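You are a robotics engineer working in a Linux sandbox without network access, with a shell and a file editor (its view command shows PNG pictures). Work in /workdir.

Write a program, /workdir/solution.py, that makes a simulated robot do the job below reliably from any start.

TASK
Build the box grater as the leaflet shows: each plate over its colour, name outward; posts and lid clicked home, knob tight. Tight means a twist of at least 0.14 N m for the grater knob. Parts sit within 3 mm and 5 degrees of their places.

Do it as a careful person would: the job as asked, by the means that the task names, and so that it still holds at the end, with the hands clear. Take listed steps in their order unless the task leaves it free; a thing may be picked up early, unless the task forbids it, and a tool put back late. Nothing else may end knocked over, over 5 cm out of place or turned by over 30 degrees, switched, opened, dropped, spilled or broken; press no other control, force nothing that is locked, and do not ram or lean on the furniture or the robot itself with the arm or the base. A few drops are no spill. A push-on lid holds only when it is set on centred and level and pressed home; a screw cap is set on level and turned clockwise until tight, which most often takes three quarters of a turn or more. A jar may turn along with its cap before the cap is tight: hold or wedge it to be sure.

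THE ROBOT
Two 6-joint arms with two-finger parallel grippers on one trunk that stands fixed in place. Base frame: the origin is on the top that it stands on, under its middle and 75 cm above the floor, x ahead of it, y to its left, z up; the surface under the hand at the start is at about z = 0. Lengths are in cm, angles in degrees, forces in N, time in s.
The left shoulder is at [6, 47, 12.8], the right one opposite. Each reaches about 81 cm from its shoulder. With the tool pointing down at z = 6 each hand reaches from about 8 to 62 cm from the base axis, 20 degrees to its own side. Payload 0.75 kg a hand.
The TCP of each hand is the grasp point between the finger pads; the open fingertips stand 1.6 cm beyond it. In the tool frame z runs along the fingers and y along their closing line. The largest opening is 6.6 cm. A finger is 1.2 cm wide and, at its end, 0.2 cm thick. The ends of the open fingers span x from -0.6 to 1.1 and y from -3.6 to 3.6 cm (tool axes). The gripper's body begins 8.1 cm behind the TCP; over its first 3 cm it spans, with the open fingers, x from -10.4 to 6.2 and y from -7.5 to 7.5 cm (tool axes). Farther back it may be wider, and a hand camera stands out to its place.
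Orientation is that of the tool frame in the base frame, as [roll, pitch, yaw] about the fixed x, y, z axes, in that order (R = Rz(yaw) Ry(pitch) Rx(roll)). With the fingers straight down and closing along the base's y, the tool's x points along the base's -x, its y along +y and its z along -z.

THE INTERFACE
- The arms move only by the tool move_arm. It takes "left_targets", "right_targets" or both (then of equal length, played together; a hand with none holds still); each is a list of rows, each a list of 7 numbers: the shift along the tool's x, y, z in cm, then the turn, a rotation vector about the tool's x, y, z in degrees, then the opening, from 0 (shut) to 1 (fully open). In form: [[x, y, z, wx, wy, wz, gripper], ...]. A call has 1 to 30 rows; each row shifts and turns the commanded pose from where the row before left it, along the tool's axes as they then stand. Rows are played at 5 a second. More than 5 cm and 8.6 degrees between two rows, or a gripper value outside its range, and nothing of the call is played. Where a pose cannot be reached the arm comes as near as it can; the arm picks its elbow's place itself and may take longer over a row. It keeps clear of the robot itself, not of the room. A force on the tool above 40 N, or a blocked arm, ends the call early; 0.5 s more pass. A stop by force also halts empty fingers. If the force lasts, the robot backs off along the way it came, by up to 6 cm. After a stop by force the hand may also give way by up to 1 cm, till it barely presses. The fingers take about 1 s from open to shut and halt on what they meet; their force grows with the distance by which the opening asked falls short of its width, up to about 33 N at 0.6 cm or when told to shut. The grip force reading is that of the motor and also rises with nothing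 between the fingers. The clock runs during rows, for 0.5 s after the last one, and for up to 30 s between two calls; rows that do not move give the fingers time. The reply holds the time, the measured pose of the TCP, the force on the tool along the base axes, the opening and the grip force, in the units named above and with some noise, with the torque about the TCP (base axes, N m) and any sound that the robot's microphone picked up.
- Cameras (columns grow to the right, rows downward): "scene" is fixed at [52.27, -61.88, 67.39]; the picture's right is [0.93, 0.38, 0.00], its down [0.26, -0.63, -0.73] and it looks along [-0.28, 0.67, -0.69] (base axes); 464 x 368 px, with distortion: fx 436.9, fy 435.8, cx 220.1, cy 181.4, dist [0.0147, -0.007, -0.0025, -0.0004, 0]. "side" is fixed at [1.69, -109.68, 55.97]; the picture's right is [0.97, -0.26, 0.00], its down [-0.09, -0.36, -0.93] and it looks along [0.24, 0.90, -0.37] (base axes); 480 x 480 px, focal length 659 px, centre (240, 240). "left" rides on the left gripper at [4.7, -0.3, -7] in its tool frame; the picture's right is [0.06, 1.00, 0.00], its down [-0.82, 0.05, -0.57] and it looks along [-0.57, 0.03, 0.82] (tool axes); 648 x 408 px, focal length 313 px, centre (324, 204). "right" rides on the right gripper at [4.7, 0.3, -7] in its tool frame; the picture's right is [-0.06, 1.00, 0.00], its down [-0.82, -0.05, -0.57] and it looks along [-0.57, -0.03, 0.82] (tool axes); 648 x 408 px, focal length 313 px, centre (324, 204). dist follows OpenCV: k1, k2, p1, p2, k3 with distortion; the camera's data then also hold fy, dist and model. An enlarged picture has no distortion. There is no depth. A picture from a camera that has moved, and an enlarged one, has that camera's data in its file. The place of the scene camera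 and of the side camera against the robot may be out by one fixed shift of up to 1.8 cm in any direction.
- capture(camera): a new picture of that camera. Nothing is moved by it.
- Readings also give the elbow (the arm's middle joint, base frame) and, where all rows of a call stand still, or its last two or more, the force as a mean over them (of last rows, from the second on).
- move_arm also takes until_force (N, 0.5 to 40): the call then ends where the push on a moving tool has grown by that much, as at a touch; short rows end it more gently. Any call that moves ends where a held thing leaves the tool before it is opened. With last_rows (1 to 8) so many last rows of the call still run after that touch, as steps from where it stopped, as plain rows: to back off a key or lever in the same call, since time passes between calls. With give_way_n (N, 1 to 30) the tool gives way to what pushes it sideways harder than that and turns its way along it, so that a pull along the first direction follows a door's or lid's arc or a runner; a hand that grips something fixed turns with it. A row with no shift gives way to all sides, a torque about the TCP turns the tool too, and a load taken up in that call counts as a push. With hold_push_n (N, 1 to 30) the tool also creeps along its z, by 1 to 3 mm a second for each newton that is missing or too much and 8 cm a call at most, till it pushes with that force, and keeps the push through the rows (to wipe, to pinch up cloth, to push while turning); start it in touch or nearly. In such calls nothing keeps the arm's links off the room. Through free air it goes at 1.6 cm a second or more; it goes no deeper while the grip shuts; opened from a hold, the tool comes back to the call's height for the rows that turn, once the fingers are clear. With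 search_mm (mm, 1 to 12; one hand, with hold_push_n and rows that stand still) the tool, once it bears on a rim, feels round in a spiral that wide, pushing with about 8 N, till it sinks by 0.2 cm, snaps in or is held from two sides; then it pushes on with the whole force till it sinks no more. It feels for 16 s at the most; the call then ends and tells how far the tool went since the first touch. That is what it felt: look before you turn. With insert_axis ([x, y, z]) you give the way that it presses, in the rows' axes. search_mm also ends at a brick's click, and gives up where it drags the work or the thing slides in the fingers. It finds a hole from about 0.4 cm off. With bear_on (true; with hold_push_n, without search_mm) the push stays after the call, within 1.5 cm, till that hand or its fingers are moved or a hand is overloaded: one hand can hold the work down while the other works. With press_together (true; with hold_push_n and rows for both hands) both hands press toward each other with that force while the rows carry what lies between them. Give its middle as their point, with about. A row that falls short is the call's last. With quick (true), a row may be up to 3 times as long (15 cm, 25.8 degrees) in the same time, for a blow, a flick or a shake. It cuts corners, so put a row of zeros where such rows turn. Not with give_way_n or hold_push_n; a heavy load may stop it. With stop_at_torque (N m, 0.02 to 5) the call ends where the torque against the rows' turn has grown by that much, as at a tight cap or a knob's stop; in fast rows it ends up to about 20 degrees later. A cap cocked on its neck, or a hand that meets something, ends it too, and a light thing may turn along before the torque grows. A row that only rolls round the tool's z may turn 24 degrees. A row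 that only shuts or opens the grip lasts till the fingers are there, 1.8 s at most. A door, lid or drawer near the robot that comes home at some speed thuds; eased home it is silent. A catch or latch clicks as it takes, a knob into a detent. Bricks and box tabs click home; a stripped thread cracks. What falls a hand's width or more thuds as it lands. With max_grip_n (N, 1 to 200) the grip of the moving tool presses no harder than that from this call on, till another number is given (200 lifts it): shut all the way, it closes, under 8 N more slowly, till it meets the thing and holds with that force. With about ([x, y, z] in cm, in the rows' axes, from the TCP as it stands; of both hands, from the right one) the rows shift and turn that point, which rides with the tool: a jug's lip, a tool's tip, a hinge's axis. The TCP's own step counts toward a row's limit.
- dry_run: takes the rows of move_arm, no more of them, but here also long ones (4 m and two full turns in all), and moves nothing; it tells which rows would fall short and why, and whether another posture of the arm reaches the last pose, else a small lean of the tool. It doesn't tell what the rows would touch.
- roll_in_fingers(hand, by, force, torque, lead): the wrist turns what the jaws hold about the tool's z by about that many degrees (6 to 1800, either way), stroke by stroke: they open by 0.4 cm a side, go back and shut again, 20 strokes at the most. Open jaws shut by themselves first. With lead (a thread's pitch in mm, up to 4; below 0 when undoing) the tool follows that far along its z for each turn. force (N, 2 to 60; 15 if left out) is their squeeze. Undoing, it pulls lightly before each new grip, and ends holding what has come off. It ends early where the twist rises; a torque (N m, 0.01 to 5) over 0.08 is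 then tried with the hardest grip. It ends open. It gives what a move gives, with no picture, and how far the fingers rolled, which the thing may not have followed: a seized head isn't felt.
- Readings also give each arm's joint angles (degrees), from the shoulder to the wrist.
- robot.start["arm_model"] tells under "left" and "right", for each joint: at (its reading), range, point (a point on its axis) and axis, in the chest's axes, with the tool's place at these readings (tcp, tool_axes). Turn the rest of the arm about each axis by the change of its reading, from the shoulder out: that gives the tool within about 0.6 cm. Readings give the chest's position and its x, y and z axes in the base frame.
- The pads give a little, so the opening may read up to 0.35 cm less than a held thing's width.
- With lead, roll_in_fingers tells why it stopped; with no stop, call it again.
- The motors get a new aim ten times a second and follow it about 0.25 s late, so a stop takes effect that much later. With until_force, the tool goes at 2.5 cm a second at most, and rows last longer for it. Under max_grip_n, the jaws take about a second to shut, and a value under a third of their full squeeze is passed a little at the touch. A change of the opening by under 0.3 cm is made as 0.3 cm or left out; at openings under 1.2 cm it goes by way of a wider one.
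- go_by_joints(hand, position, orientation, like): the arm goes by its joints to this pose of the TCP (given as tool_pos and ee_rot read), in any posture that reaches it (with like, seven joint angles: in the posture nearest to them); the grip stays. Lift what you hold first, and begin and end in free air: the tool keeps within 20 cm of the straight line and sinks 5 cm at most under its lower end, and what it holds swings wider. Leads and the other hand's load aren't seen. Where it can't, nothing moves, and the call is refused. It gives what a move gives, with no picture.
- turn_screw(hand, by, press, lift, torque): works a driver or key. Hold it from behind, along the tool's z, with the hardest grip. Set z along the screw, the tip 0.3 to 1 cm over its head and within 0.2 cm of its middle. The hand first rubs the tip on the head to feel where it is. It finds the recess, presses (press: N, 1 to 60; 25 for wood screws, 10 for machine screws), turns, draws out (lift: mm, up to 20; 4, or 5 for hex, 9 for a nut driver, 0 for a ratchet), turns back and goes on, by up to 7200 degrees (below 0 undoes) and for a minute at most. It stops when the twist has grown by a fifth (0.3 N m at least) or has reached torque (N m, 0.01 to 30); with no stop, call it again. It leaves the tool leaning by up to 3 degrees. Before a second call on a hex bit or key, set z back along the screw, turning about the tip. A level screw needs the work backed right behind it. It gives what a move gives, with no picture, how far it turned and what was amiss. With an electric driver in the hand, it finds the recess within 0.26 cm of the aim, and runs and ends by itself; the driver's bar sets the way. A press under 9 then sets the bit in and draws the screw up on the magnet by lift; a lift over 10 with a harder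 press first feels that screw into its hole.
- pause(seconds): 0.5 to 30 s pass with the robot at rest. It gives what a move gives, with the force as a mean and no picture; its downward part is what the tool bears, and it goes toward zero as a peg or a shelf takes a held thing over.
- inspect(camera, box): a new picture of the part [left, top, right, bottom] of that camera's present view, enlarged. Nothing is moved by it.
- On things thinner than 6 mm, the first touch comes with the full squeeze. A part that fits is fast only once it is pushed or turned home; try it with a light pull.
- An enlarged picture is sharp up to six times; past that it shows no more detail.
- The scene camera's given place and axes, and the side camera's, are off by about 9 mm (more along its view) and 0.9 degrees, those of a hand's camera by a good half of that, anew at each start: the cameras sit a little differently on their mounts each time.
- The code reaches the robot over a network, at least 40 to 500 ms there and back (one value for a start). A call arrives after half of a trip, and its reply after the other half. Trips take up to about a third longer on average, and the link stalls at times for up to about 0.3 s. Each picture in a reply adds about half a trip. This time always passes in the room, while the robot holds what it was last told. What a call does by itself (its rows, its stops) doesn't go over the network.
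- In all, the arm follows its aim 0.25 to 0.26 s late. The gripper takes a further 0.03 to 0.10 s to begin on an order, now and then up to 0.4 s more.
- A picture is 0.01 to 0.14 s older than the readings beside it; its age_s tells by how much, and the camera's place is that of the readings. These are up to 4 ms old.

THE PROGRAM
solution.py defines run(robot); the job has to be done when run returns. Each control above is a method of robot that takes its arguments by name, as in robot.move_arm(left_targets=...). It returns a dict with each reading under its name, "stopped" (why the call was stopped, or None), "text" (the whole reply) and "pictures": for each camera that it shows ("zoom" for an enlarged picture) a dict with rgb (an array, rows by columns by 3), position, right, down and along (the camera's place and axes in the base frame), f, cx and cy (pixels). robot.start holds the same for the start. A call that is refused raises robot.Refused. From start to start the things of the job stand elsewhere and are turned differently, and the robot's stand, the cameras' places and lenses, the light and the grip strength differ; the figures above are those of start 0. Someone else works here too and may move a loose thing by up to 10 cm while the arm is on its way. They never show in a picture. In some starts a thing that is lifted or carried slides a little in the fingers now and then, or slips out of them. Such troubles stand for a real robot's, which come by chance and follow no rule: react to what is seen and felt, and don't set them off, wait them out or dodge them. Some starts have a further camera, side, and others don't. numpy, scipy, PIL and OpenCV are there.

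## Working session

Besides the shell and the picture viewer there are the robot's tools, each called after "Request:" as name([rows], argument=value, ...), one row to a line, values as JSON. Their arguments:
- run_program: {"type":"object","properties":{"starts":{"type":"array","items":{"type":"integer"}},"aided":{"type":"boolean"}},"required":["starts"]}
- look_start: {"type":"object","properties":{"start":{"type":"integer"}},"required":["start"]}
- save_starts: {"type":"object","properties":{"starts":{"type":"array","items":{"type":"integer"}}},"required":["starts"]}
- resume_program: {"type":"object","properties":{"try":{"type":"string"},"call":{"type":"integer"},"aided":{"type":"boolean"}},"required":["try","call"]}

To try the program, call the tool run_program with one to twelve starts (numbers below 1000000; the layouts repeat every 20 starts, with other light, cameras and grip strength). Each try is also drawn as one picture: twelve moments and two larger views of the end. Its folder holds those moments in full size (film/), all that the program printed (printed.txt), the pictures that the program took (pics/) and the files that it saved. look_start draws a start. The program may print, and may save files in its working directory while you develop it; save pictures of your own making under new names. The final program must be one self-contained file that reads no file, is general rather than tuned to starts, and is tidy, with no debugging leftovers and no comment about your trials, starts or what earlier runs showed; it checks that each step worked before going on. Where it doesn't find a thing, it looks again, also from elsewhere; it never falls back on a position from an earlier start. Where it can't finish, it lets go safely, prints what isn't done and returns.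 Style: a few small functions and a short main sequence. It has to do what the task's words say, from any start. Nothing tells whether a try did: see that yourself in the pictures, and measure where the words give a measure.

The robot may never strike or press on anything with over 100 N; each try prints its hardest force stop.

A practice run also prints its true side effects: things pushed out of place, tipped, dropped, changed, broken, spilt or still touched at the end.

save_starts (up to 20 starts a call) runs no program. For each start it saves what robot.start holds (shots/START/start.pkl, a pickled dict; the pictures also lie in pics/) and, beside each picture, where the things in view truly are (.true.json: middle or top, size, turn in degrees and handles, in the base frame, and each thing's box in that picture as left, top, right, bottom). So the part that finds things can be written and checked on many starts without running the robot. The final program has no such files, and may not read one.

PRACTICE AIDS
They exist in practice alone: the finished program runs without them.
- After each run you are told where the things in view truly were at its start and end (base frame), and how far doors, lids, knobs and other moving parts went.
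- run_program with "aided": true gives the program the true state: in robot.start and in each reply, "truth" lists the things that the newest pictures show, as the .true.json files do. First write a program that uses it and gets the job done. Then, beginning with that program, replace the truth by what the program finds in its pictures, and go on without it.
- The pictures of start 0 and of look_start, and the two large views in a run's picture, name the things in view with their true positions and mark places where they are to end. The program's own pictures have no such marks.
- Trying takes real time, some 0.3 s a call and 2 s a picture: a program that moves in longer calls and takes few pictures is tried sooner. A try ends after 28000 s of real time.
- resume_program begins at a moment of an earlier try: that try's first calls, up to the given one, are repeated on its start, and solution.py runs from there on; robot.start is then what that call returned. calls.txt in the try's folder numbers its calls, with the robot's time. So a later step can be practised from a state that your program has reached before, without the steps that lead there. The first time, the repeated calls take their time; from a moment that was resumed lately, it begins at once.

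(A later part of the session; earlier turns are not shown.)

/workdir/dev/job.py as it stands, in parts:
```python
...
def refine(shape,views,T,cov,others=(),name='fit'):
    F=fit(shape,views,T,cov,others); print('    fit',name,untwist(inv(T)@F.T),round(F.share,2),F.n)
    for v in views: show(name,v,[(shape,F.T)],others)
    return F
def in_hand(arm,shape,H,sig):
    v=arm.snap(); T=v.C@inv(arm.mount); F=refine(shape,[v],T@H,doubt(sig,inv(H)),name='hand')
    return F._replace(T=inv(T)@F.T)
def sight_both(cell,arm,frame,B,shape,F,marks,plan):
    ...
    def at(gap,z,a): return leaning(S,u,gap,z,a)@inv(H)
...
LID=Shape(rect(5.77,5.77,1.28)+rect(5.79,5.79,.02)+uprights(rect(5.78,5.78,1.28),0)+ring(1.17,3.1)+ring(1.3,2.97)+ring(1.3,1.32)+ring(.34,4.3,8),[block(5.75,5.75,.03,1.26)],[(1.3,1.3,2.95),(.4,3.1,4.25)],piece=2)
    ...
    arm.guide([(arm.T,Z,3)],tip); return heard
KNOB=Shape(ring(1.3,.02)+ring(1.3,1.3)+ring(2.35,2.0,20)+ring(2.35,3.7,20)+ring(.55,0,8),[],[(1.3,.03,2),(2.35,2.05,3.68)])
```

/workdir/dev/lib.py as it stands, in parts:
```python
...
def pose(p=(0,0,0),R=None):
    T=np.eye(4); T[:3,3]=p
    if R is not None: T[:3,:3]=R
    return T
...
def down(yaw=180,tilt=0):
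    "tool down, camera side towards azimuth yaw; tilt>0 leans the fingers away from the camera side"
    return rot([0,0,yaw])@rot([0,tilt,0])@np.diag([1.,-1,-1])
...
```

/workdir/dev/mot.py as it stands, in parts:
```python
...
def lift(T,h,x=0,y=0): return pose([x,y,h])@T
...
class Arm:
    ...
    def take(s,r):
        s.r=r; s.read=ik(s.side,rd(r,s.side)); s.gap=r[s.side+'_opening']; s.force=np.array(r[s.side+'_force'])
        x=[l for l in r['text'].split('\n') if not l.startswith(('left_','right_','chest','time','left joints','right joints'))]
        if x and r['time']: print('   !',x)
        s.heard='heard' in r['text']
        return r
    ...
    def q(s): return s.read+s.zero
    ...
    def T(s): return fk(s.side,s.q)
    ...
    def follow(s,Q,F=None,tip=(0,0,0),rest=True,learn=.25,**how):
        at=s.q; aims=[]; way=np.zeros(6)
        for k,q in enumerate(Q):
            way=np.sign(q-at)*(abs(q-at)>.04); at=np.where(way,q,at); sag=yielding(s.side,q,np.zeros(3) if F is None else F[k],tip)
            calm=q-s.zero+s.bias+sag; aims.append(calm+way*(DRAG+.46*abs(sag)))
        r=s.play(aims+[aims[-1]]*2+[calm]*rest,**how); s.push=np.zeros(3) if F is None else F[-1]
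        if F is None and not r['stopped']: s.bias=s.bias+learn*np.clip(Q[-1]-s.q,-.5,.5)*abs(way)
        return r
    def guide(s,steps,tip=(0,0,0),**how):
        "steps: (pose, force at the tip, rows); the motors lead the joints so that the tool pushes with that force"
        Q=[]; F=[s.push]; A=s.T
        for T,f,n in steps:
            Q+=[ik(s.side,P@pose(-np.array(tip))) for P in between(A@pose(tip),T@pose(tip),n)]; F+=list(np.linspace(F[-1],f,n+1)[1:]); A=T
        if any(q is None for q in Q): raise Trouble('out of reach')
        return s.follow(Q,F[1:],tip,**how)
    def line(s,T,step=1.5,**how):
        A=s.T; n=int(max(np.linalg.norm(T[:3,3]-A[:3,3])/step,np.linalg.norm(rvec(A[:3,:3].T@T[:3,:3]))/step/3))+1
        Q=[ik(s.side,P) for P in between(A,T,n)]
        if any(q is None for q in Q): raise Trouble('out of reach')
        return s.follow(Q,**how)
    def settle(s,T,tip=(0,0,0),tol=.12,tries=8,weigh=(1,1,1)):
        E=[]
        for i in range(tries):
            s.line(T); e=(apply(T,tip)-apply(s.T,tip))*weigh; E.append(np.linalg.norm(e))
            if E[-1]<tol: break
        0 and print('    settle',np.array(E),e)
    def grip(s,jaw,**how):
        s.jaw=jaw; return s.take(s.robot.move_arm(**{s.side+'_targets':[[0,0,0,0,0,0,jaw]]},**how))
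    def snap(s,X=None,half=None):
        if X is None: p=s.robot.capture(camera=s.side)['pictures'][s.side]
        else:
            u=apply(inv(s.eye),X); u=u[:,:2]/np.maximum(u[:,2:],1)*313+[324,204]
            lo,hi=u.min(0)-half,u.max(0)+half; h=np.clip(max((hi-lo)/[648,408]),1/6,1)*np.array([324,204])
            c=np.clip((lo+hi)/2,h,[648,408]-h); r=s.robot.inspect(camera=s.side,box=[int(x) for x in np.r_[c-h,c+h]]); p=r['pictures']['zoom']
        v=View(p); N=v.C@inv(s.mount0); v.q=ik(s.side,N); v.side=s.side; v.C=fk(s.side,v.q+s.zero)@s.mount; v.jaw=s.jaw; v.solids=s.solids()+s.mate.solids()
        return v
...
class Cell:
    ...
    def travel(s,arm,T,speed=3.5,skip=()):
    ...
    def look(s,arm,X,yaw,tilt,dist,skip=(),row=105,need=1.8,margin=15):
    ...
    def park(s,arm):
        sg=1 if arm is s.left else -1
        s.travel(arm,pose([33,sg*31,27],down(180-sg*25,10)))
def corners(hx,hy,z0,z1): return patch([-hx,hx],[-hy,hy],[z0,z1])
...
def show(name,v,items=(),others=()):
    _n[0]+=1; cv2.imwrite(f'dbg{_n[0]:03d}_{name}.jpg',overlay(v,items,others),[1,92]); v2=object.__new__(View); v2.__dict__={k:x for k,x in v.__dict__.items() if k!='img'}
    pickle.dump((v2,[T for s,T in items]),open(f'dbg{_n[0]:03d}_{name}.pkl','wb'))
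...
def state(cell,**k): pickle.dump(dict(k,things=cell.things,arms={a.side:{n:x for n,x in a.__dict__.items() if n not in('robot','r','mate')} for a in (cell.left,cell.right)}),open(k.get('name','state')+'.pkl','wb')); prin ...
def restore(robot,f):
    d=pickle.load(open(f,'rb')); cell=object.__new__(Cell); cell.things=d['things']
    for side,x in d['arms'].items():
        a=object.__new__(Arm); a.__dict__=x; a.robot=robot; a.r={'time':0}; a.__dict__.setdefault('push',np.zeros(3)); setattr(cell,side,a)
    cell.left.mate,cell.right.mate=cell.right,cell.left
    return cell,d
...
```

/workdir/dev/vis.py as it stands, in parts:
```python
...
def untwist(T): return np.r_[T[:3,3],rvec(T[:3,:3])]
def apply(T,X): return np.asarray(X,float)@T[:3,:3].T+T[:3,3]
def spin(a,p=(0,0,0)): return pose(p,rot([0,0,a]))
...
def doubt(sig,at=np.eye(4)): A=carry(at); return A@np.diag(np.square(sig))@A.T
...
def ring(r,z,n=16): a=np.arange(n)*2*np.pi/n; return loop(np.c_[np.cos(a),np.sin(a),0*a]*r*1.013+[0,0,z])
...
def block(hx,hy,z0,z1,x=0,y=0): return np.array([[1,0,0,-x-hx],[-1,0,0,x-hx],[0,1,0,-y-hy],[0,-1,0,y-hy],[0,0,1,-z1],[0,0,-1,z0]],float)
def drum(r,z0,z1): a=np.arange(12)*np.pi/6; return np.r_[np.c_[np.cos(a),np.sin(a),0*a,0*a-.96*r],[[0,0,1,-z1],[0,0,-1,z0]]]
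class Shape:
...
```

View /workdir/dev/m1.png

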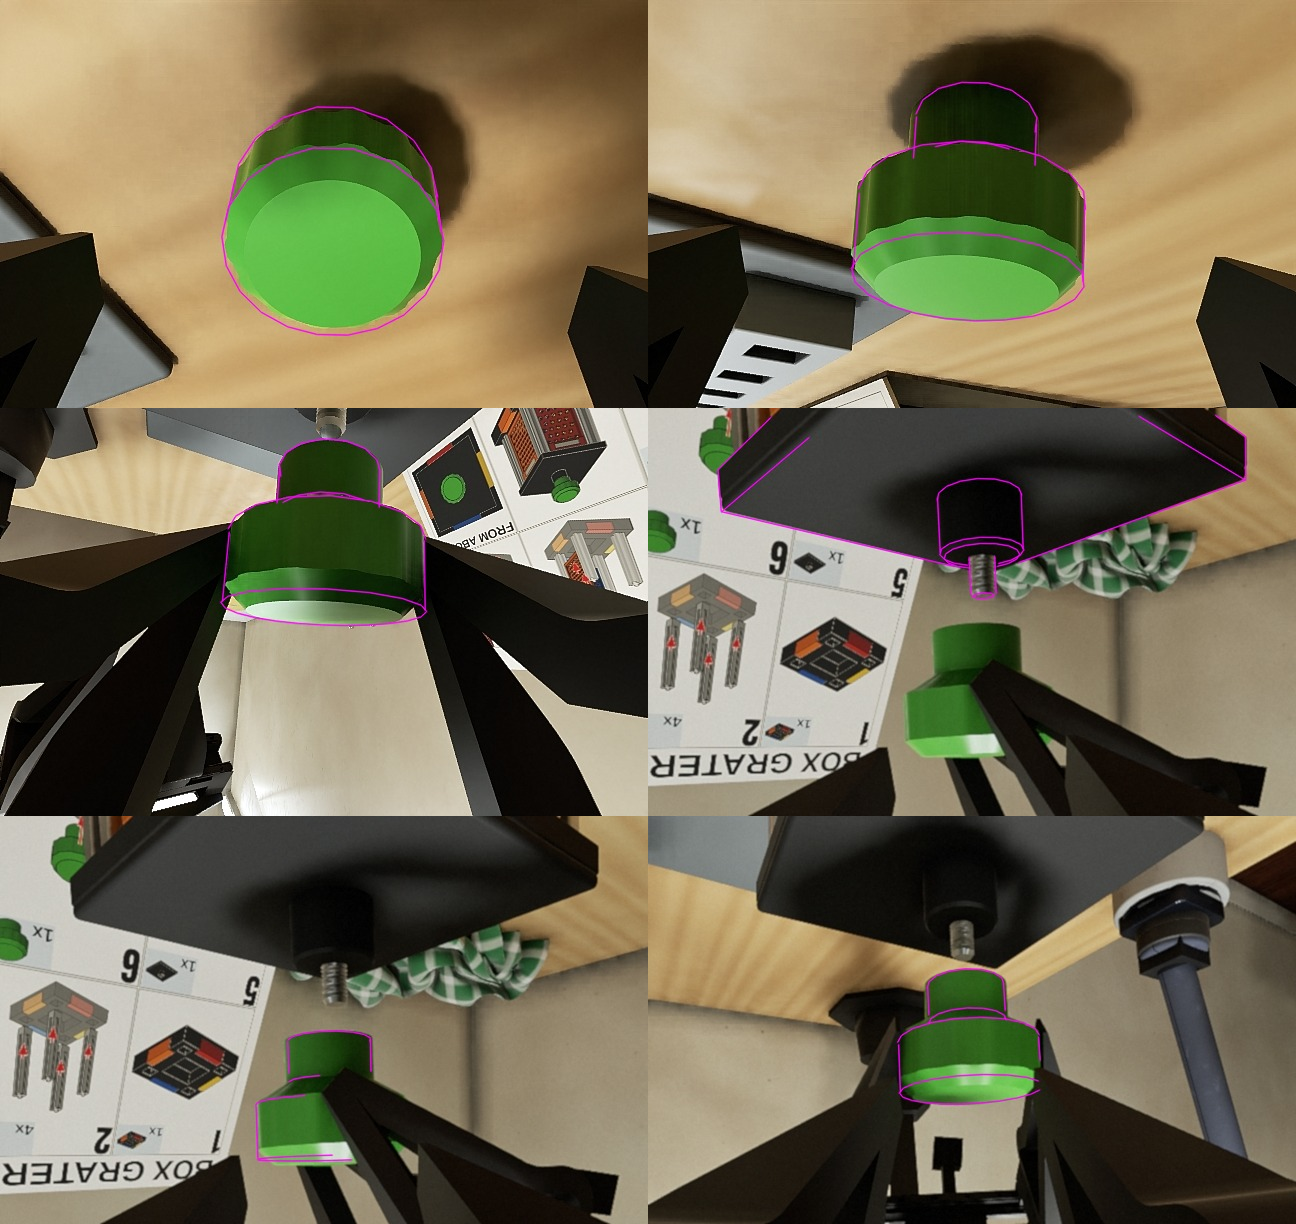

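```bash
cd /workdir; python3 - <<'E'
s=open('dev/job.py').read()
i=s.index('KNOB=Shape')
s=s[:i]+"KNOB=Shape(ring(1.3,.02)+ring(1.3,1.25)+ring(2.35,1.9,20)+ring(2.35,3.35,20)+ring(1.85,3.8,20)+ring(.55,0,8),[drum(1.85,2,3.78)],[(1.3,.03,1.25),(2.35,1.93,3.33)])\n"
open('dev/job.py','w').write(s)
E
cat > solution.py <<'E'
import sys; sys.path.insert(0,'/workdir/dev')
from job import *
def run(robot):
    cell,d=restore(robot,'/workdir/runs/033_start1/s8.pkl'); L,R=cell.left,cell.right; B=d['B']; H=d['H']; S=lift(B,20.9)@spin(-12)
    F=in_hand(L,KNOB,H,[.2,.1,.2,.5,3,.5])
    B2,H=sight_both(cell,L,LID,lift(B,16.6),KNOB,F,apply(S,corners(4,4,-3,4)),[(305,50,18),(225,50,18)]); S=lift(B2,4.3)@spin(-12)
    tip=H[:3,3]; at=lambda z:lift(S,z)@inv(H); where=lambda:untwist(inv(S)@L.T@H)
    def see(tag):
        v=R.snap(apply(S,corners(4,4,-3,4)),15); G=fit(LID,[v],B2,doubt([.2,.2,.1,.3,.3,3])); K=fit(KNOB,[v],lift(S,-.3),doubt([.15,.15,.5,2,2,.01])); show(tag,v,[(LID,G.T),(KNOB,K.T)])
        print(tag,untwist(inv(B2)@G.T),untwist(inv(G.T)@K.T),K.share)
    L.settle(at(.3),tip,.08,weigh=(1,1,.3))
    L.guide([(at(-.1),Z,1),(at(-.6),DOWN,1)],tip,rest=False); print('  tap',where(),L.force); see('tap')
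    L.guide([(at(-.8),DOWN*4,2)],tip,rest=False); print('  tap',where(),L.force); see('push')
    L.guide([(L.T,Z,2)],tip); L.load=np.zeros((0,4)); L.grip(1); see('free'); L.line(lift(L.T,5)); see('free2'); cell.park(L)
    cell.things['base']+=[block(2.4,2.4,20,24.5)@inv(B)]
    state(cell,B=B,B2=B2,name='s9')
E
```

```text
(no output)
```

Request:
resume_program(try="033_start1", call=314)

```text
start 1: the program ran to its end; ended at 738 s after 19 calls; force stops 0; side effects: none; picture: runs/034_start1/film.png
truly, at the start (base frame, cm): grater base middle [31.0, -12.0, 1.5], turned -90.0 degrees; coarse grating plate middle [38.5, -30.5, 7.3], turned -92.0 degrees; medium grating plate middle [26.5, -30.0, 7.3], turned -92.0 degrees; fine grating plate middle [44.5, -30.8, 7.3], turned -92.0 degrees; zest grating plate middle [32.5, -30.3, 7.3], turned -92.0 degrees; grooved post middle [43.0, 17.1, 8.8], turned -90.0 degrees; grooved post middle [43.0, 12.1, 8.8], turned -90.0 degrees; grooved post middle [43.0, 7.1, 8.8], turned -90.0 degrees; grooved post middle [43.0, 2.1, 8.8], turned -90.0 degrees; grater lid middle [31.3, 15.0, 3.0], turned -171.0 degrees; grater knob middle [43.7, 29.5, 1.9], turned -2.0 degrees; grater frame board middle [34.5, 9.6, 1.4], turned -90.0 degrees; grater plate board middle [35.6, -34.4, 1.4], turned -92.0 degrees; grater leaflet middle [61.6, -14.1, 13.3], turned -89.0 degrees; checked towel middle [64.1, 35.4, 1.9], its own corners [[60.2, 45.6, 0.1], [54.9, 36.1, 0.1], [71.9, 30.1, 1.0], [72.2, 33.5, 0.1]], 22% lying open
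truly, at the end (base frame, cm): grater base middle [31.0, -11.7, 1.5], turned -90.0 degrees; coarse grating plate middle [26.4, -11.7, 9.5], turned -90.0 degrees; medium grating plate middle [31.0, -16.3, 9.5], turned 0.0 degrees; fine grating plate middle [35.5, -11.8, 9.5], turned 91.0 degrees; zest grating plate middle [31.0, -7.2, 9.5], turned -180.0 degrees; grooved post middle [26.5, -16.2, 9.4], turned -90.0 degrees; grooved post middle [35.5, -16.2, 9.4], turned -90.0 degrees; grooved post middle [26.5, -7.2, 9.4], turned -89.0 degrees; grooved post middle [35.5, -7.2, 9.4], turned -89.0 degrees; grater lid middle [31.0, -11.7, 18.8], turned -179.0 degrees; grater knob middle [31.0, -11.7, 22.4], turned -14.0 degrees; grater plate board middle [35.6, -34.4, 1.4], turned -92.0 degrees; grater frame board middle [34.5, 9.6, 1.4], turned -90.0 degrees; checked towel middle [64.1, 35.4, 1.9], its own corners [[60.2, 45.6, 0.1], [54.9, 36.1, 0.1], [71.9, 30.1, 1.0], [72.2, 33.5, 0.1]], 22% lying open; grater leaflet middle [61.6, -14.1, 13.3], turned -89.0 degrees
    fit hand [-0.08  0.04  0.   -1.25 -0.47  0.  ] 1.0 58
    fit frame [-0.05  0.   -0.04 -0.37 -0.26 -0.3 ] 0.94 68
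    fit frame [ 0.11  0.13  0.05 -0.17  0.35  0.06] 0.82 74
    fit held [-0.01 -0.24  0.06  0.    0.54 -0.  ] 0.85 100
  tap [-0.02 -0.1  -0.35 -0.35 -0.08  0.08] [ 2.5 -5.4  4.6]
tap [ 0.12  0.09  0.05 -0.18  0.38  0.22] [ -0.25  -0.24   3.94   1.03  -0.3  -12.22] 0.9285714285714286
  tap [-0.01 -0.12 -0.36 -0.57 -0.3   0.04] [ 0.5 -2.1 11.4]
push [ 0.12  0.08  0.05 -0.15  0.38  0.38] [ -0.27  -0.25   3.94   1.09  -0.34 -12.38] 0.9047619047619048
free [ 0.13  0.11  0.05 -0.19  0.4   0.08] [ -0.22  -0.22   3.94   1.12  -0.43 -12.07] 0.9111111111111111
free2 [ 0.13  0.11  0.05 -0.2   0.42 -0.03] [ -0.16  -0.21   3.92   0.6   -0.74 -11.97] 0.8714285714285714
STATE s9 time 737.5
```

```bash
cd /workdir; tail -1 runs/034_start1/calls.txt; cat > solution.py <<'E'
import sys; sys.path.insert(0,'/workdir/dev')
from job import *
def run(robot):
    cell,d=restore(robot,'/workdir/runs/034_start1/s9.pkl'); L,R=cell.left,cell.right; B=d['B']; B2=d['B2']; R.jaw=1
    K=lift(B2,3.9); G=pose(K[:3,3]+[0,0,3],down(235,0))
    cell.travel(R,lift(G,5)); K=refine(KNOB,[R.snap()],K,doubt([.2,.2,.05,.3,.3,.01]),name='knob').T; G=pose(K[:3,3]+[0,0,3],down(235,0)); R.settle(G); print(R.q)
    cell.look(L,apply(B2,corners(6,6,-2,8)),100,50,24,skip=('base',)); lid=[B2]
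    def see(tag):
        v=L.snap(apply(B2,corners(6,6,-2,8)),15); G=fit(LID,[v],lid[0],doubt([.3,.3,.1,.3,.3,8])); lid[0]=G.T; K=fit(KNOB,[v],lift(G.T,3.5),doubt([.05,.05,.4,.5,.5,.01])); show(tag,v,[(LID,G.T),(KNOB,K.T)])
        print(tag,untwist(inv(B2)@G.T),round(G.share,2),untwist(inv(G.T)@K.T)[:3],round(K.share,2))
    see('start'); state(cell,B=B,B2=B2,G=G,name='s10')
    for k in range(5):
        R.take(robot.roll_in_fingers(hand='right',by=360,force=15,torque=.2)); print(R.T[:3,3],R.q[5],R.r['right_torque'],R.r['time']); see('roll')
        if R.r['stopped']: break
E
```

```text
333 737.5 s move_arm
```

Request:
resume_program(try="034_start1", call=333)

```text
start 1: the program ran to its end; ended at 874 s after 14 calls; force stops 0; side effects: none; picture: runs/035_start1/film.png
truly, at the start (base frame, cm): grater base middle [31.0, -12.0, 1.5], turned -90.0 degrees; coarse grating plate middle [38.5, -30.5, 7.3], turned -92.0 degrees; medium grating plate middle [26.5, -30.0, 7.3], turned -92.0 degrees; fine grating plate middle [44.5, -30.8, 7.3], turned -92.0 degrees; zest grating plate middle [32.5, -30.3, 7.3], turned -92.0 degrees; grooved post middle [43.0, 17.1, 8.8], turned -90.0 degrees; grooved post middle [43.0, 12.1, 8.8], turned -90.0 degrees; grooved post middle [43.0, 7.1, 8.8], turned -90.0 degrees; grooved post middle [43.0, 2.1, 8.8], turned -90.0 degrees; grater lid middle [31.3, 15.0, 3.0], turned -171.0 degrees; grater knob middle [43.7, 29.5, 1.9], turned -2.0 degrees; grater frame board middle [34.5, 9.6, 1.4], turned -90.0 degrees; grater plate board middle [35.6, -34.4, 1.4], turned -92.0 degrees; grater leaflet middle [61.6, -14.1, 13.3], turned -89.0 degrees; checked towel middle [64.1, 35.4, 1.9], its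 own corners [[60.2, 45.6, 0.1], [54.9, 36.1, 0.1], [71.9, 30.1, 1.0], [72.2, 33.5, 0.1]], 22% lying open
truly, at the end (base frame, cm): grater base middle [31.0, -12.2, 1.5], turned -94.0 degrees; coarse grating plate middle [26.5, -11.9, 9.5], turned -94.0 degrees; medium grating plate middle [30.8, -16.8, 9.5], turned -4.0 degrees; fine grating plate middle [35.5, -12.6, 9.5], turned 87.0 degrees; zest grating plate middle [31.4, -7.7, 9.5], turned 176.0 degrees; grooved post middle [26.2, -16.4, 9.4], turned -94.0 degrees; grooved post middle [35.2, -17.0, 9.4], turned -94.0 degrees; grooved post middle [26.8, -7.4, 9.4], turned -93.0 degrees; grooved post middle [35.8, -8.0, 9.4], turned -93.0 degrees; grater lid middle [31.0, -12.2, 18.8], turned 176.0 degrees; grater knob middle [31.0, -12.2, 22.4], turned 145.0 degrees; grater frame board middle [34.5, 9.6, 1.4], turned -90.0 degrees; grater plate board middle [35.6, -34.4, 1.4], turned -92.0 degrees; grater leaflet middle [61.6, -14.1, 13.3], turned -89.0 degrees
    fit knob [ 0.03 -0.03  0.11 -0.02 -0.09 -0.  ] 0.92 52
[54.62 14.37 69.61 -0.04 96.24 -0.32]
start [0.06 0.02 0.02 0.09 0.08 0.35] 0.85 [0.01 0.08 3.9 ] 0.91
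STATE s10 time 754.7
   ! ['fingers rolled: 203.0', 'strokes: 5']
[ 31.14 -12.05  21.73] 172.67616852260483 [0.05, -0.1, 0.05] 817.6
roll [ 0.09 -0.44  0.03  0.19  0.18 -3.78] 0.81 [0.04 0.06 3.83] 0.92
   ! ['stopped: the force on the tool changed by as much as was asked; the commanded pose is now the measured one', 'fingers rolled: 2.0', 'strokes: 2']
[ 31.52 -12.11  23.26] 172.91455487515614 [0.06, -0.07, -0.01] 873.0
roll [ 0.1  -0.46  0.04  0.2   0.17 -3.78] 0.89 [0.04 0.07 3.83] 0.9
```

```bash
cd /workdir; grep -n " 754\.\| 755\." runs/035_start1/calls.txt; cat > solution.py <<'E'
import sys; sys.path.insert(0,'/workdir/dev')
from job import *
def run(robot):
    cell,d=restore(robot,'/workdir/runs/035_start1/s10.pkl'); L,R=cell.left,cell.right; B=d['B']; B2=d['B2']; G=d['G']; lid=[B2]; kn=[3.9]
    def see(tag):
        v=L.snap(apply(B2,corners(6,6,-2,8)),15); G=fit(LID,[v],lid[0],doubt([.3,.3,.1,.3,.3,12])); lid[0]=G.T; K=fit(KNOB,[v],lift(G.T,kn[0]),doubt([.05,.05,.1,.5,.5,.01])); show(tag,v,[(LID,G.T),(KNOB,K.T)])
        kn[0]=untwist(inv(G.T)@K.T)[2]; print(tag,untwist(inv(B2)@G.T)[[0,1,5]],round(G.share,2),round(kn[0],2),round(K.share,2))
    def roll(a,step=8):
        n=int(abs(a)/step)+1; q=R.q; R.follow([q+[0,0,0,0,0,a*(i+1)/n] for i in range(n)],rest=False,learn=0)
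    for s in range(10):
        q=ik('right',pose(lid[0][:3,3]+[0,0,kn[0]+3],G[:3,:3])); q[5]=-140; roll(-140-R.q[5]); R.settle(fk('right',q)); R.grip(0); out=[]
        for k in range(7):
            roll(40); out.append(R.r['right_torque'][2])
            if abs(out[-1]-out[0])>.09 and k>0: break
        print(out,R.T[:3,3],R.gap); see('roll')
        if len(out)<7: break
        R.grip(1)
    state(cell,B=B,B2=B2,G=G,lid=lid,kn=kn,name='s11')
E
```

```text
341:341 754.7 s move_arm
342:342 755.0 s inspect
343:343 755.5 s inspect
```

Request:
resume_program(try="035_start1", call=343)

```text
start 1: the program ran to its end; ended at 1002 s after 103 calls; force stops 0; side effects: gr knob is still touched; picture: runs/036_start1/film.png
truly, at the start (base frame, cm): grater base middle [31.0, -12.0, 1.5], turned -90.0 degrees; coarse grating plate middle [38.5, -30.5, 7.3], turned -92.0 degrees; medium grating plate middle [26.5, -30.0, 7.3], turned -92.0 degrees; fine grating plate middle [44.5, -30.8, 7.3], turned -92.0 degrees; zest grating plate middle [32.5, -30.3, 7.3], turned -92.0 degrees; grooved post middle [43.0, 17.1, 8.8], turned -90.0 degrees; grooved post middle [43.0, 12.1, 8.8], turned -90.0 degrees; grooved post middle [43.0, 7.1, 8.8], turned -90.0 degrees; grooved post middle [43.0, 2.1, 8.8], turned -90.0 degrees; grater lid middle [31.3, 15.0, 3.0], turned -171.0 degrees; grater knob middle [43.7, 29.5, 1.9], turned -2.0 degrees; grater frame board middle [34.5, 9.6, 1.4], turned -90.0 degrees; grater plate board middle [35.6, -34.4, 1.4], turned -92.0 degrees; grater leaflet middle [61.6, -14.1, 13.3], turned -89.0 degrees; checked towel middle [64.1, 35.4, 1.9], its own corners [[60.2, 45.6, 0.1], [54.9, 36.1, 0.1], [71.9, 30.1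, 1.0], [72.2, 33.5, 0.1]], 22% lying open
truly, at the end (base frame, cm): grater base middle [31.5, -12.2, 1.5], turned -115.0 degrees; coarse grating plate middle [27.4, -10.3, 9.5], turned -115.0 degrees; medium grating plate middle [29.7, -16.3, 9.5], turned -25.0 degrees; fine grating plate middle [35.6, -14.2, 9.5], turned 66.0 degrees; zest grating plate middle [33.5, -8.1, 9.5], turned 155.0 degrees; grooved post middle [25.6, -14.4, 9.4], turned -115.0 degrees; grooved post middle [33.7, -18.2, 9.4], turned -115.0 degrees; grooved post middle [29.4, -6.2, 9.4], turned -114.0 degrees; grooved post middle [37.5, -10.0, 9.4], turned -114.0 degrees; grater lid middle [31.5, -12.2, 18.8], turned 155.0 degrees; grater knob middle [31.5, -12.2, 21.7], turned -58.0 degrees; grater frame board middle [34.5, 9.6, 1.4], turned -90.0 degrees; grater plate board middle [35.6, -34.4, 1.4], turned -92.0 degrees; grater leaflet middle [61.6, -14.1, 13.3], turned -89.0 degrees
[0.11, 0.09, 0.13, 0.11, 0.13, 0.12, 0.11] [ 31.06 -12.11  23.43] 4.63
roll [-0.04  0.02 -3.55] 0.89 3.82 0.98
[0.09, 0.1, 0.12, 0.11, 0.12, 0.11, 0.15] [ 30.96 -11.91  23.43] 4.63
roll [-0.09  0.01 -4.  ] 0.82 3.71 0.98
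[0.14, 0.08, 0.11, 0.12, 0.11, 0.14, 0.13] [ 30.94 -12.04  23.24] 4.63
roll [-0.07 -0.08 -8.29] 0.77 3.64 0.9
[0.13, 0.11, 0.1, 0.1, 0.1, 0.12, 0.16] [ 31.03 -12.05  23.25] 4.62
roll [ 0.04 -0.16 -9.39] 0.71 3.56 0.97
[0.13, 0.09, 0.14, 0.14, 0.08, 0.12, 0.13] [ 31.15 -12.26  23.1 ] 4.63
roll [  0.16  -0.34 -10.63] 0.69 3.47 0.97
[0.15, 0.07, 0.15, 0.16, 0.14, 0.07, 0.14] [ 31.28 -12.33  22.89] 4.6
roll [  0.28  -0.37 -12.33] 0.79 3.35 0.97
[0.13, 0.11, 0.12, 0.08, 0.17, 0.11, 0.12] [ 31.44 -12.42  22.87] 4.65
roll [  0.46  -0.49 -13.95] 0.72 3.27 0.95
[0.11, 0.14, 0.14, 0.15, 0.12, 0.5] [ 31.74 -12.38  22.75] 4.6
roll [  0.64  -0.56 -24.9 ] 0.72 3.17 0.89
STATE s11 time 1001.9
```

```bash
cd /workdir; tail -1 runs/036_start1/calls.txt; cat > solution.py <<'E'
import sys; sys.path.insert(0,'/workdir/dev')
from job import *
def run(robot):
    cell,d=restore(robot,'/workdir/runs/036_start1/s11.pkl'); L,R=cell.left,cell.right; B=d['B']; B2=d['B2']; G=d['G']; lid=d['lid']; kn=d['kn']
    def see(tag):
        v=L.snap(); G=fit(LID,[v],lid[0],doubt([.3,.3,.1,.3,.3,12])); lid[0]=G.T; K=fit(KNOB,[v],lift(G.T,kn[0]),doubt([.05,.05,.1,.5,.5,.01])); show(tag,v,[(LID,G.T),(KNOB,K.T)])
        kn[0]=untwist(inv(G.T)@K.T)[2]; print(tag,untwist(inv(B2)@G.T)[[0,1,5]],round(G.share,2),round(kn[0],2),round(K.share,2))
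    def roll(a,step=8):
        n=int(abs(a)/step)+1; q=R.q; R.follow([q+[0,0,0,0,0,a*(i+1)/n] for i in range(n)],rest=False,learn=0); return R.r['right_torque'][2]
    print('along',[roll(10) for k in range(3)]); see('a'); R.grip(1); roll(-120)
    L.grip(0); az=115; tipw=lid[0][:3,3]+rot([0,0,az])@[4,0,1.3]; T=pose(tipw,down(az,60))@pose([0,0,-1.6]); print(ik('left',T))
    cell.travel(L,lift(T,2),skip=('base',)); L.settle(lift(T,.4)); L.guide([(lift(T,-.3),DOWN*2,2),(lift(T,-.3),DOWN*8,3)],[0,0,1.6],rest=False); print(L.T[:3,3]-T[:3,3],L.force); see('held')
    R.grip(0); print('tight',[roll(5) for k in range(8)]); see('b')
    print('undo',[roll(-3) for k in range(12)]); see('c')
    print('tight',[roll(5) for k in range(12)]); see('d'); R.grip(1); R.line(lift(R.T,6)); L.guide([(lift(T,2),Z,3)]); cell.park(L)
E
```

```text
446 1002.2 s inspect
```

Request:
resume_program(try="036_start1", call=446)

```text
start 1: the program crashed; ended at 1015 s after 7 calls; force stops 0; side effects: none; picture: runs/037_start1/film.png
truly, at the start (base frame, cm): grater base middle [31.0, -12.0, 1.5], turned -90.0 degrees; coarse grating plate middle [38.5, -30.5, 7.3], turned -92.0 degrees; medium grating plate middle [26.5, -30.0, 7.3], turned -92.0 degrees; fine grating plate middle [44.5, -30.8, 7.3], turned -92.0 degrees; zest grating plate middle [32.5, -30.3, 7.3], turned -92.0 degrees; grooved post middle [43.0, 17.1, 8.8], turned -90.0 degrees; grooved post middle [43.0, 12.1, 8.8], turned -90.0 degrees; grooved post middle [43.0, 7.1, 8.8], turned -90.0 degrees; grooved post middle [43.0, 2.1, 8.8], turned -90.0 degrees; grater lid middle [31.3, 15.0, 3.0], turned -171.0 degrees; grater knob middle [43.7, 29.5, 1.9], turned -2.0 degrees; grater frame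 board middle [34.5, 9.6, 1.4], turned -90.0 degrees; grater plate board middle [35.6, -34.4, 1.4], turned -92.0 degrees; grater leaflet middle [61.6, -14.1, 13.3], turned -89.0 degrees; checked towel middle [64.1, 35.4, 1.9], its own corners [[60.2, 45.6, 0.1], [54.9, 36.1, 0.1], [71.9, 30.1, 1.0], [72.2, 33.5, 0.1]], 22% lying open
truly, at the end (base frame, cm): grater base middle [31.5, -12.0, 1.5], turned -144.0 degrees; coarse grating plate middle [28.8, -8.3, 9.5], turned -144.0 degrees; medium grating plate middle [27.8, -14.7, 9.5], turned -54.0 degrees; fine grating plate middle [34.1, -15.7, 9.5], turned 37.0 degrees; zest grating plate middle [35.2, -9.3, 9.5], turned 126.0 degrees; grooved post middle [25.2, -10.9, 9.4], turned -144.0 degrees; grooved post middle [30.5, -18.2, 9.4], turned -144.0 degrees; grooved post middle [32.5, -5.7, 9.4], turned -144.0 degrees; grooved post middle [37.8, -13.0, 9.4], turned -144.0 degrees; grater lid middle [31.5, -12.0, 18.8], turned 126.0 degrees; grater knob middle [31.5, -12.0, 21.7], turned -87.0 degrees; grater frame board middle [34.5, 9.6, 1.4], turned -90.0 degrees; grater plate board middle [35.6, -34.4, 1.4], turned -92.0 degrees; grater leaflet middle [61.6, -14.1, 13.3], turned -89.0 degrees
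along [0.34, 0.3, 0.4]
a [ 0.62 -0.43 -9.06] 0.64 3.2 0.93
[ 67.7   16.21  96.01 -16.73   8.15  17.92]
Traceback (most recent call last):
  File "solution.py", line 12, in run
    cell.travel(L,lift(T,2),skip=('base',)); L.settle(lift(T,.4)); L.guide([(lift(T,-.3),DOWN*2,2),(lift(T,-.3),DOWN*8,3)],[0,0,1.6],rest=False); print(L.T[:3,3]-T[:3,3],L.force); see('held')
    ~~~~~~~~~~~^^^^^^^^^^^^^^^^^^^^^^^^^^^^
  File "/workdir/dev/mot.py", line 141, in travel
    a=arm.q; t0=time.process_time(); Q=s.route(arm,T,skip)
                                       ~~~~~~~^^^^^^^^^^^^
  File "/workdir/dev/mot.py", line 120, in route
    if cb<0: raise NoWay('no room there')
             ^^^^^^^^^^^^^^^^^^^^^^^^^^^^
mot.NoWay: no room there
```

```bash
cd /workdir; cat > solution.py <<'E'
import sys; sys.path.insert(0,'/workdir/dev')
from job import *
def run(robot):
    cell,d=restore(robot,'/workdir/runs/036_start1/s11.pkl'); L,R=cell.left,cell.right; B=d['B']; B2=d['B2']; G=d['G']; lid=d['lid']; kn=d['kn']
    def see(tag):
        v=L.snap(); G=fit(LID,[v],lid[0],doubt([.3,.3,.1,.3,.3,12])); lid[0]=G.T; K=fit(KNOB,[v],lift(G.T,kn[0]),doubt([.05,.05,.1,.5,.5,.01])); show(tag,v,[(LID,G.T),(KNOB,K.T)])
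        kn[0]=untwist(inv(G.T)@K.T)[2]; print(tag,untwist(inv(B2)@G.T)[[0,1,5]],round(G.share,2),round(kn[0],2),round(K.share,2),R.T[:3,3],R.q[5])
    def roll(a,f=0,step=8):
        n=int(abs(a)/step)+1; q=q0.copy(); q[5]=R.q[5]; R.follow([q+[0,0,0,0,0,a*(i+1)/n] for i in range(n)],[DOWN*f]*n,rest=False,learn=0); return R.r['right_torque'][2]
    q0=R.q; R.grip(1); print('free',roll(-100),roll(10),roll(10)); R.grip(0)
    print('undo',[roll(-3,8) for k in range(10)]); see('c')
    print('tight',[roll(5,8) for k in range(10)]); see('b')
    print('undo',[roll(-3,8) for k in range(12)]); see('c')
    print('tight',[roll(5,15) for k in range(14)]); see('d'); roll(0); R.grip(1); R.line(lift(R.T,6)); cell.park(L)
E
```

```text
(no output)
```

Request:
resume_program(try="036_start1", call=446)

```text
start 1: the program ran to its end; ended at 1089 s after 59 calls; force stops 0; side effects: none; picture: runs/038_start1/film.png
truly, at the start (base frame, cm): grater base middle [31.0, -12.0, 1.5], turned -90.0 degrees; coarse grating plate middle [38.5, -30.5, 7.3], turned -92.0 degrees; medium grating plate middle [26.5, -30.0, 7.3], turned -92.0 degrees; fine grating plate middle [44.5, -30.8, 7.3], turned -92.0 degrees; zest grating plate middle [32.5, -30.3, 7.3], turned -92.0 degrees; grooved post middle [43.0, 17.1, 8.8], turned -90.0 degrees; grooved post middle [43.0, 12.1, 8.8], turned -90.0 degrees; grooved post middle [43.0, 7.1, 8.8], turned -90.0 degrees; grooved post middle [43.0, 2.1, 8.8], turned -90.0 degrees; grater lid middle [31.3, 15.0, 3.0], turned -171.0 degrees; grater knob middle [43.7, 29.5, 1.9], turned -2.0 degrees; grater frame board middle [34.5, 9.6, 1.4], turned -90.0 degrees; grater plate board middle [35.6, -34.4, 1.4], turned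 -92.0 degrees; grater leaflet middle [61.6, -14.1, 13.3], turned -89.0 degrees; checked towel middle [64.1, 35.4, 1.9], its own corners [[60.2, 45.6, 0.1], [54.9, 36.1, 0.1], [71.9, 30.1, 1.0], [72.2, 33.5, 0.1]], 22% lying open
truly, at the end (base frame, cm): grater base middle [31.5, -12.3, 1.5], turned -136.0 degrees; coarse grating plate middle [28.4, -9.0, 9.5], turned -136.0 degrees; medium grating plate middle [28.3, -15.5, 9.5], turned -46.0 degrees; fine grating plate middle [34.6, -15.6, 9.5], turned 44.0 degrees; zest grating plate middle [34.8, -9.2, 9.5], turned 134.0 degrees; grooved post middle [25.2, -12.2, 9.4], turned -136.0 degrees; grooved post middle [31.4, -18.7, 9.4], turned -136.0 degrees; grooved post middle [37.9, -12.4, 9.4], turned -136.0 degrees; grater lid middle [31.5, -12.3, 18.8], turned 134.0 degrees; grater knob middle [31.5, -12.3, 21.7], turned -79.0 degrees; grater frame board middle [34.5, 9.6, 1.4], turned -90.0 degrees; grater plate board middle [35.6, -34.4, 1.4], turned -92.0 degrees; grater leaflet middle [61.6, -14.1, 13.3], turned -89.0 degrees; checked towel middle [64.1, 35.4, 1.9], its own corners [[60.2, 45.6, 0.1], [54.9, 36.1, 0.1], [71.9, 30.1, 1.0], [72.2, 33.5, 0.1]], 22% lying open
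free -0.08 0.05 0.03
undo [-0.39, -0.35, -0.37, -0.34, -0.31, -0.31, -0.26, -0.29, -0.25, -0.21]
c [  0.64  -0.56 -24.81] 0.82 3.15 0.95 [ 31.68 -12.19  22.82] 2.787124857470281
tight [0.22, 0.3, 0.36, 0.34, 0.77, 0.6, 0.77, 0.77, 0.59, 0.81]
b [  0.62  -0.58 -36.32] 0.91 3.12 1.0 [ 31.7  -12.29  22.67] 47.8303721063355
undo [-0.33, -0.31, -0.33, -0.31, -0.36, -0.28, -0.25, -0.25, -0.23, -0.19, -0.21, -0.12]
c [  0.64  -0.6  -36.41] 0.88 3.14 1.0 [ 31.69 -12.26  22.68] 21.975143443750547
tight [0.2, 0.23, 0.31, 0.33, 0.35, 1.02, 1.11, 0.93, 0.91, 0.77, 0.59, 0.82, 0.96, 0.88]
d [  0.6   -0.46 -44.78] 0.84 3.15 0.95 [ 31.7  -12.31  22.49] 81.10327649274286
```

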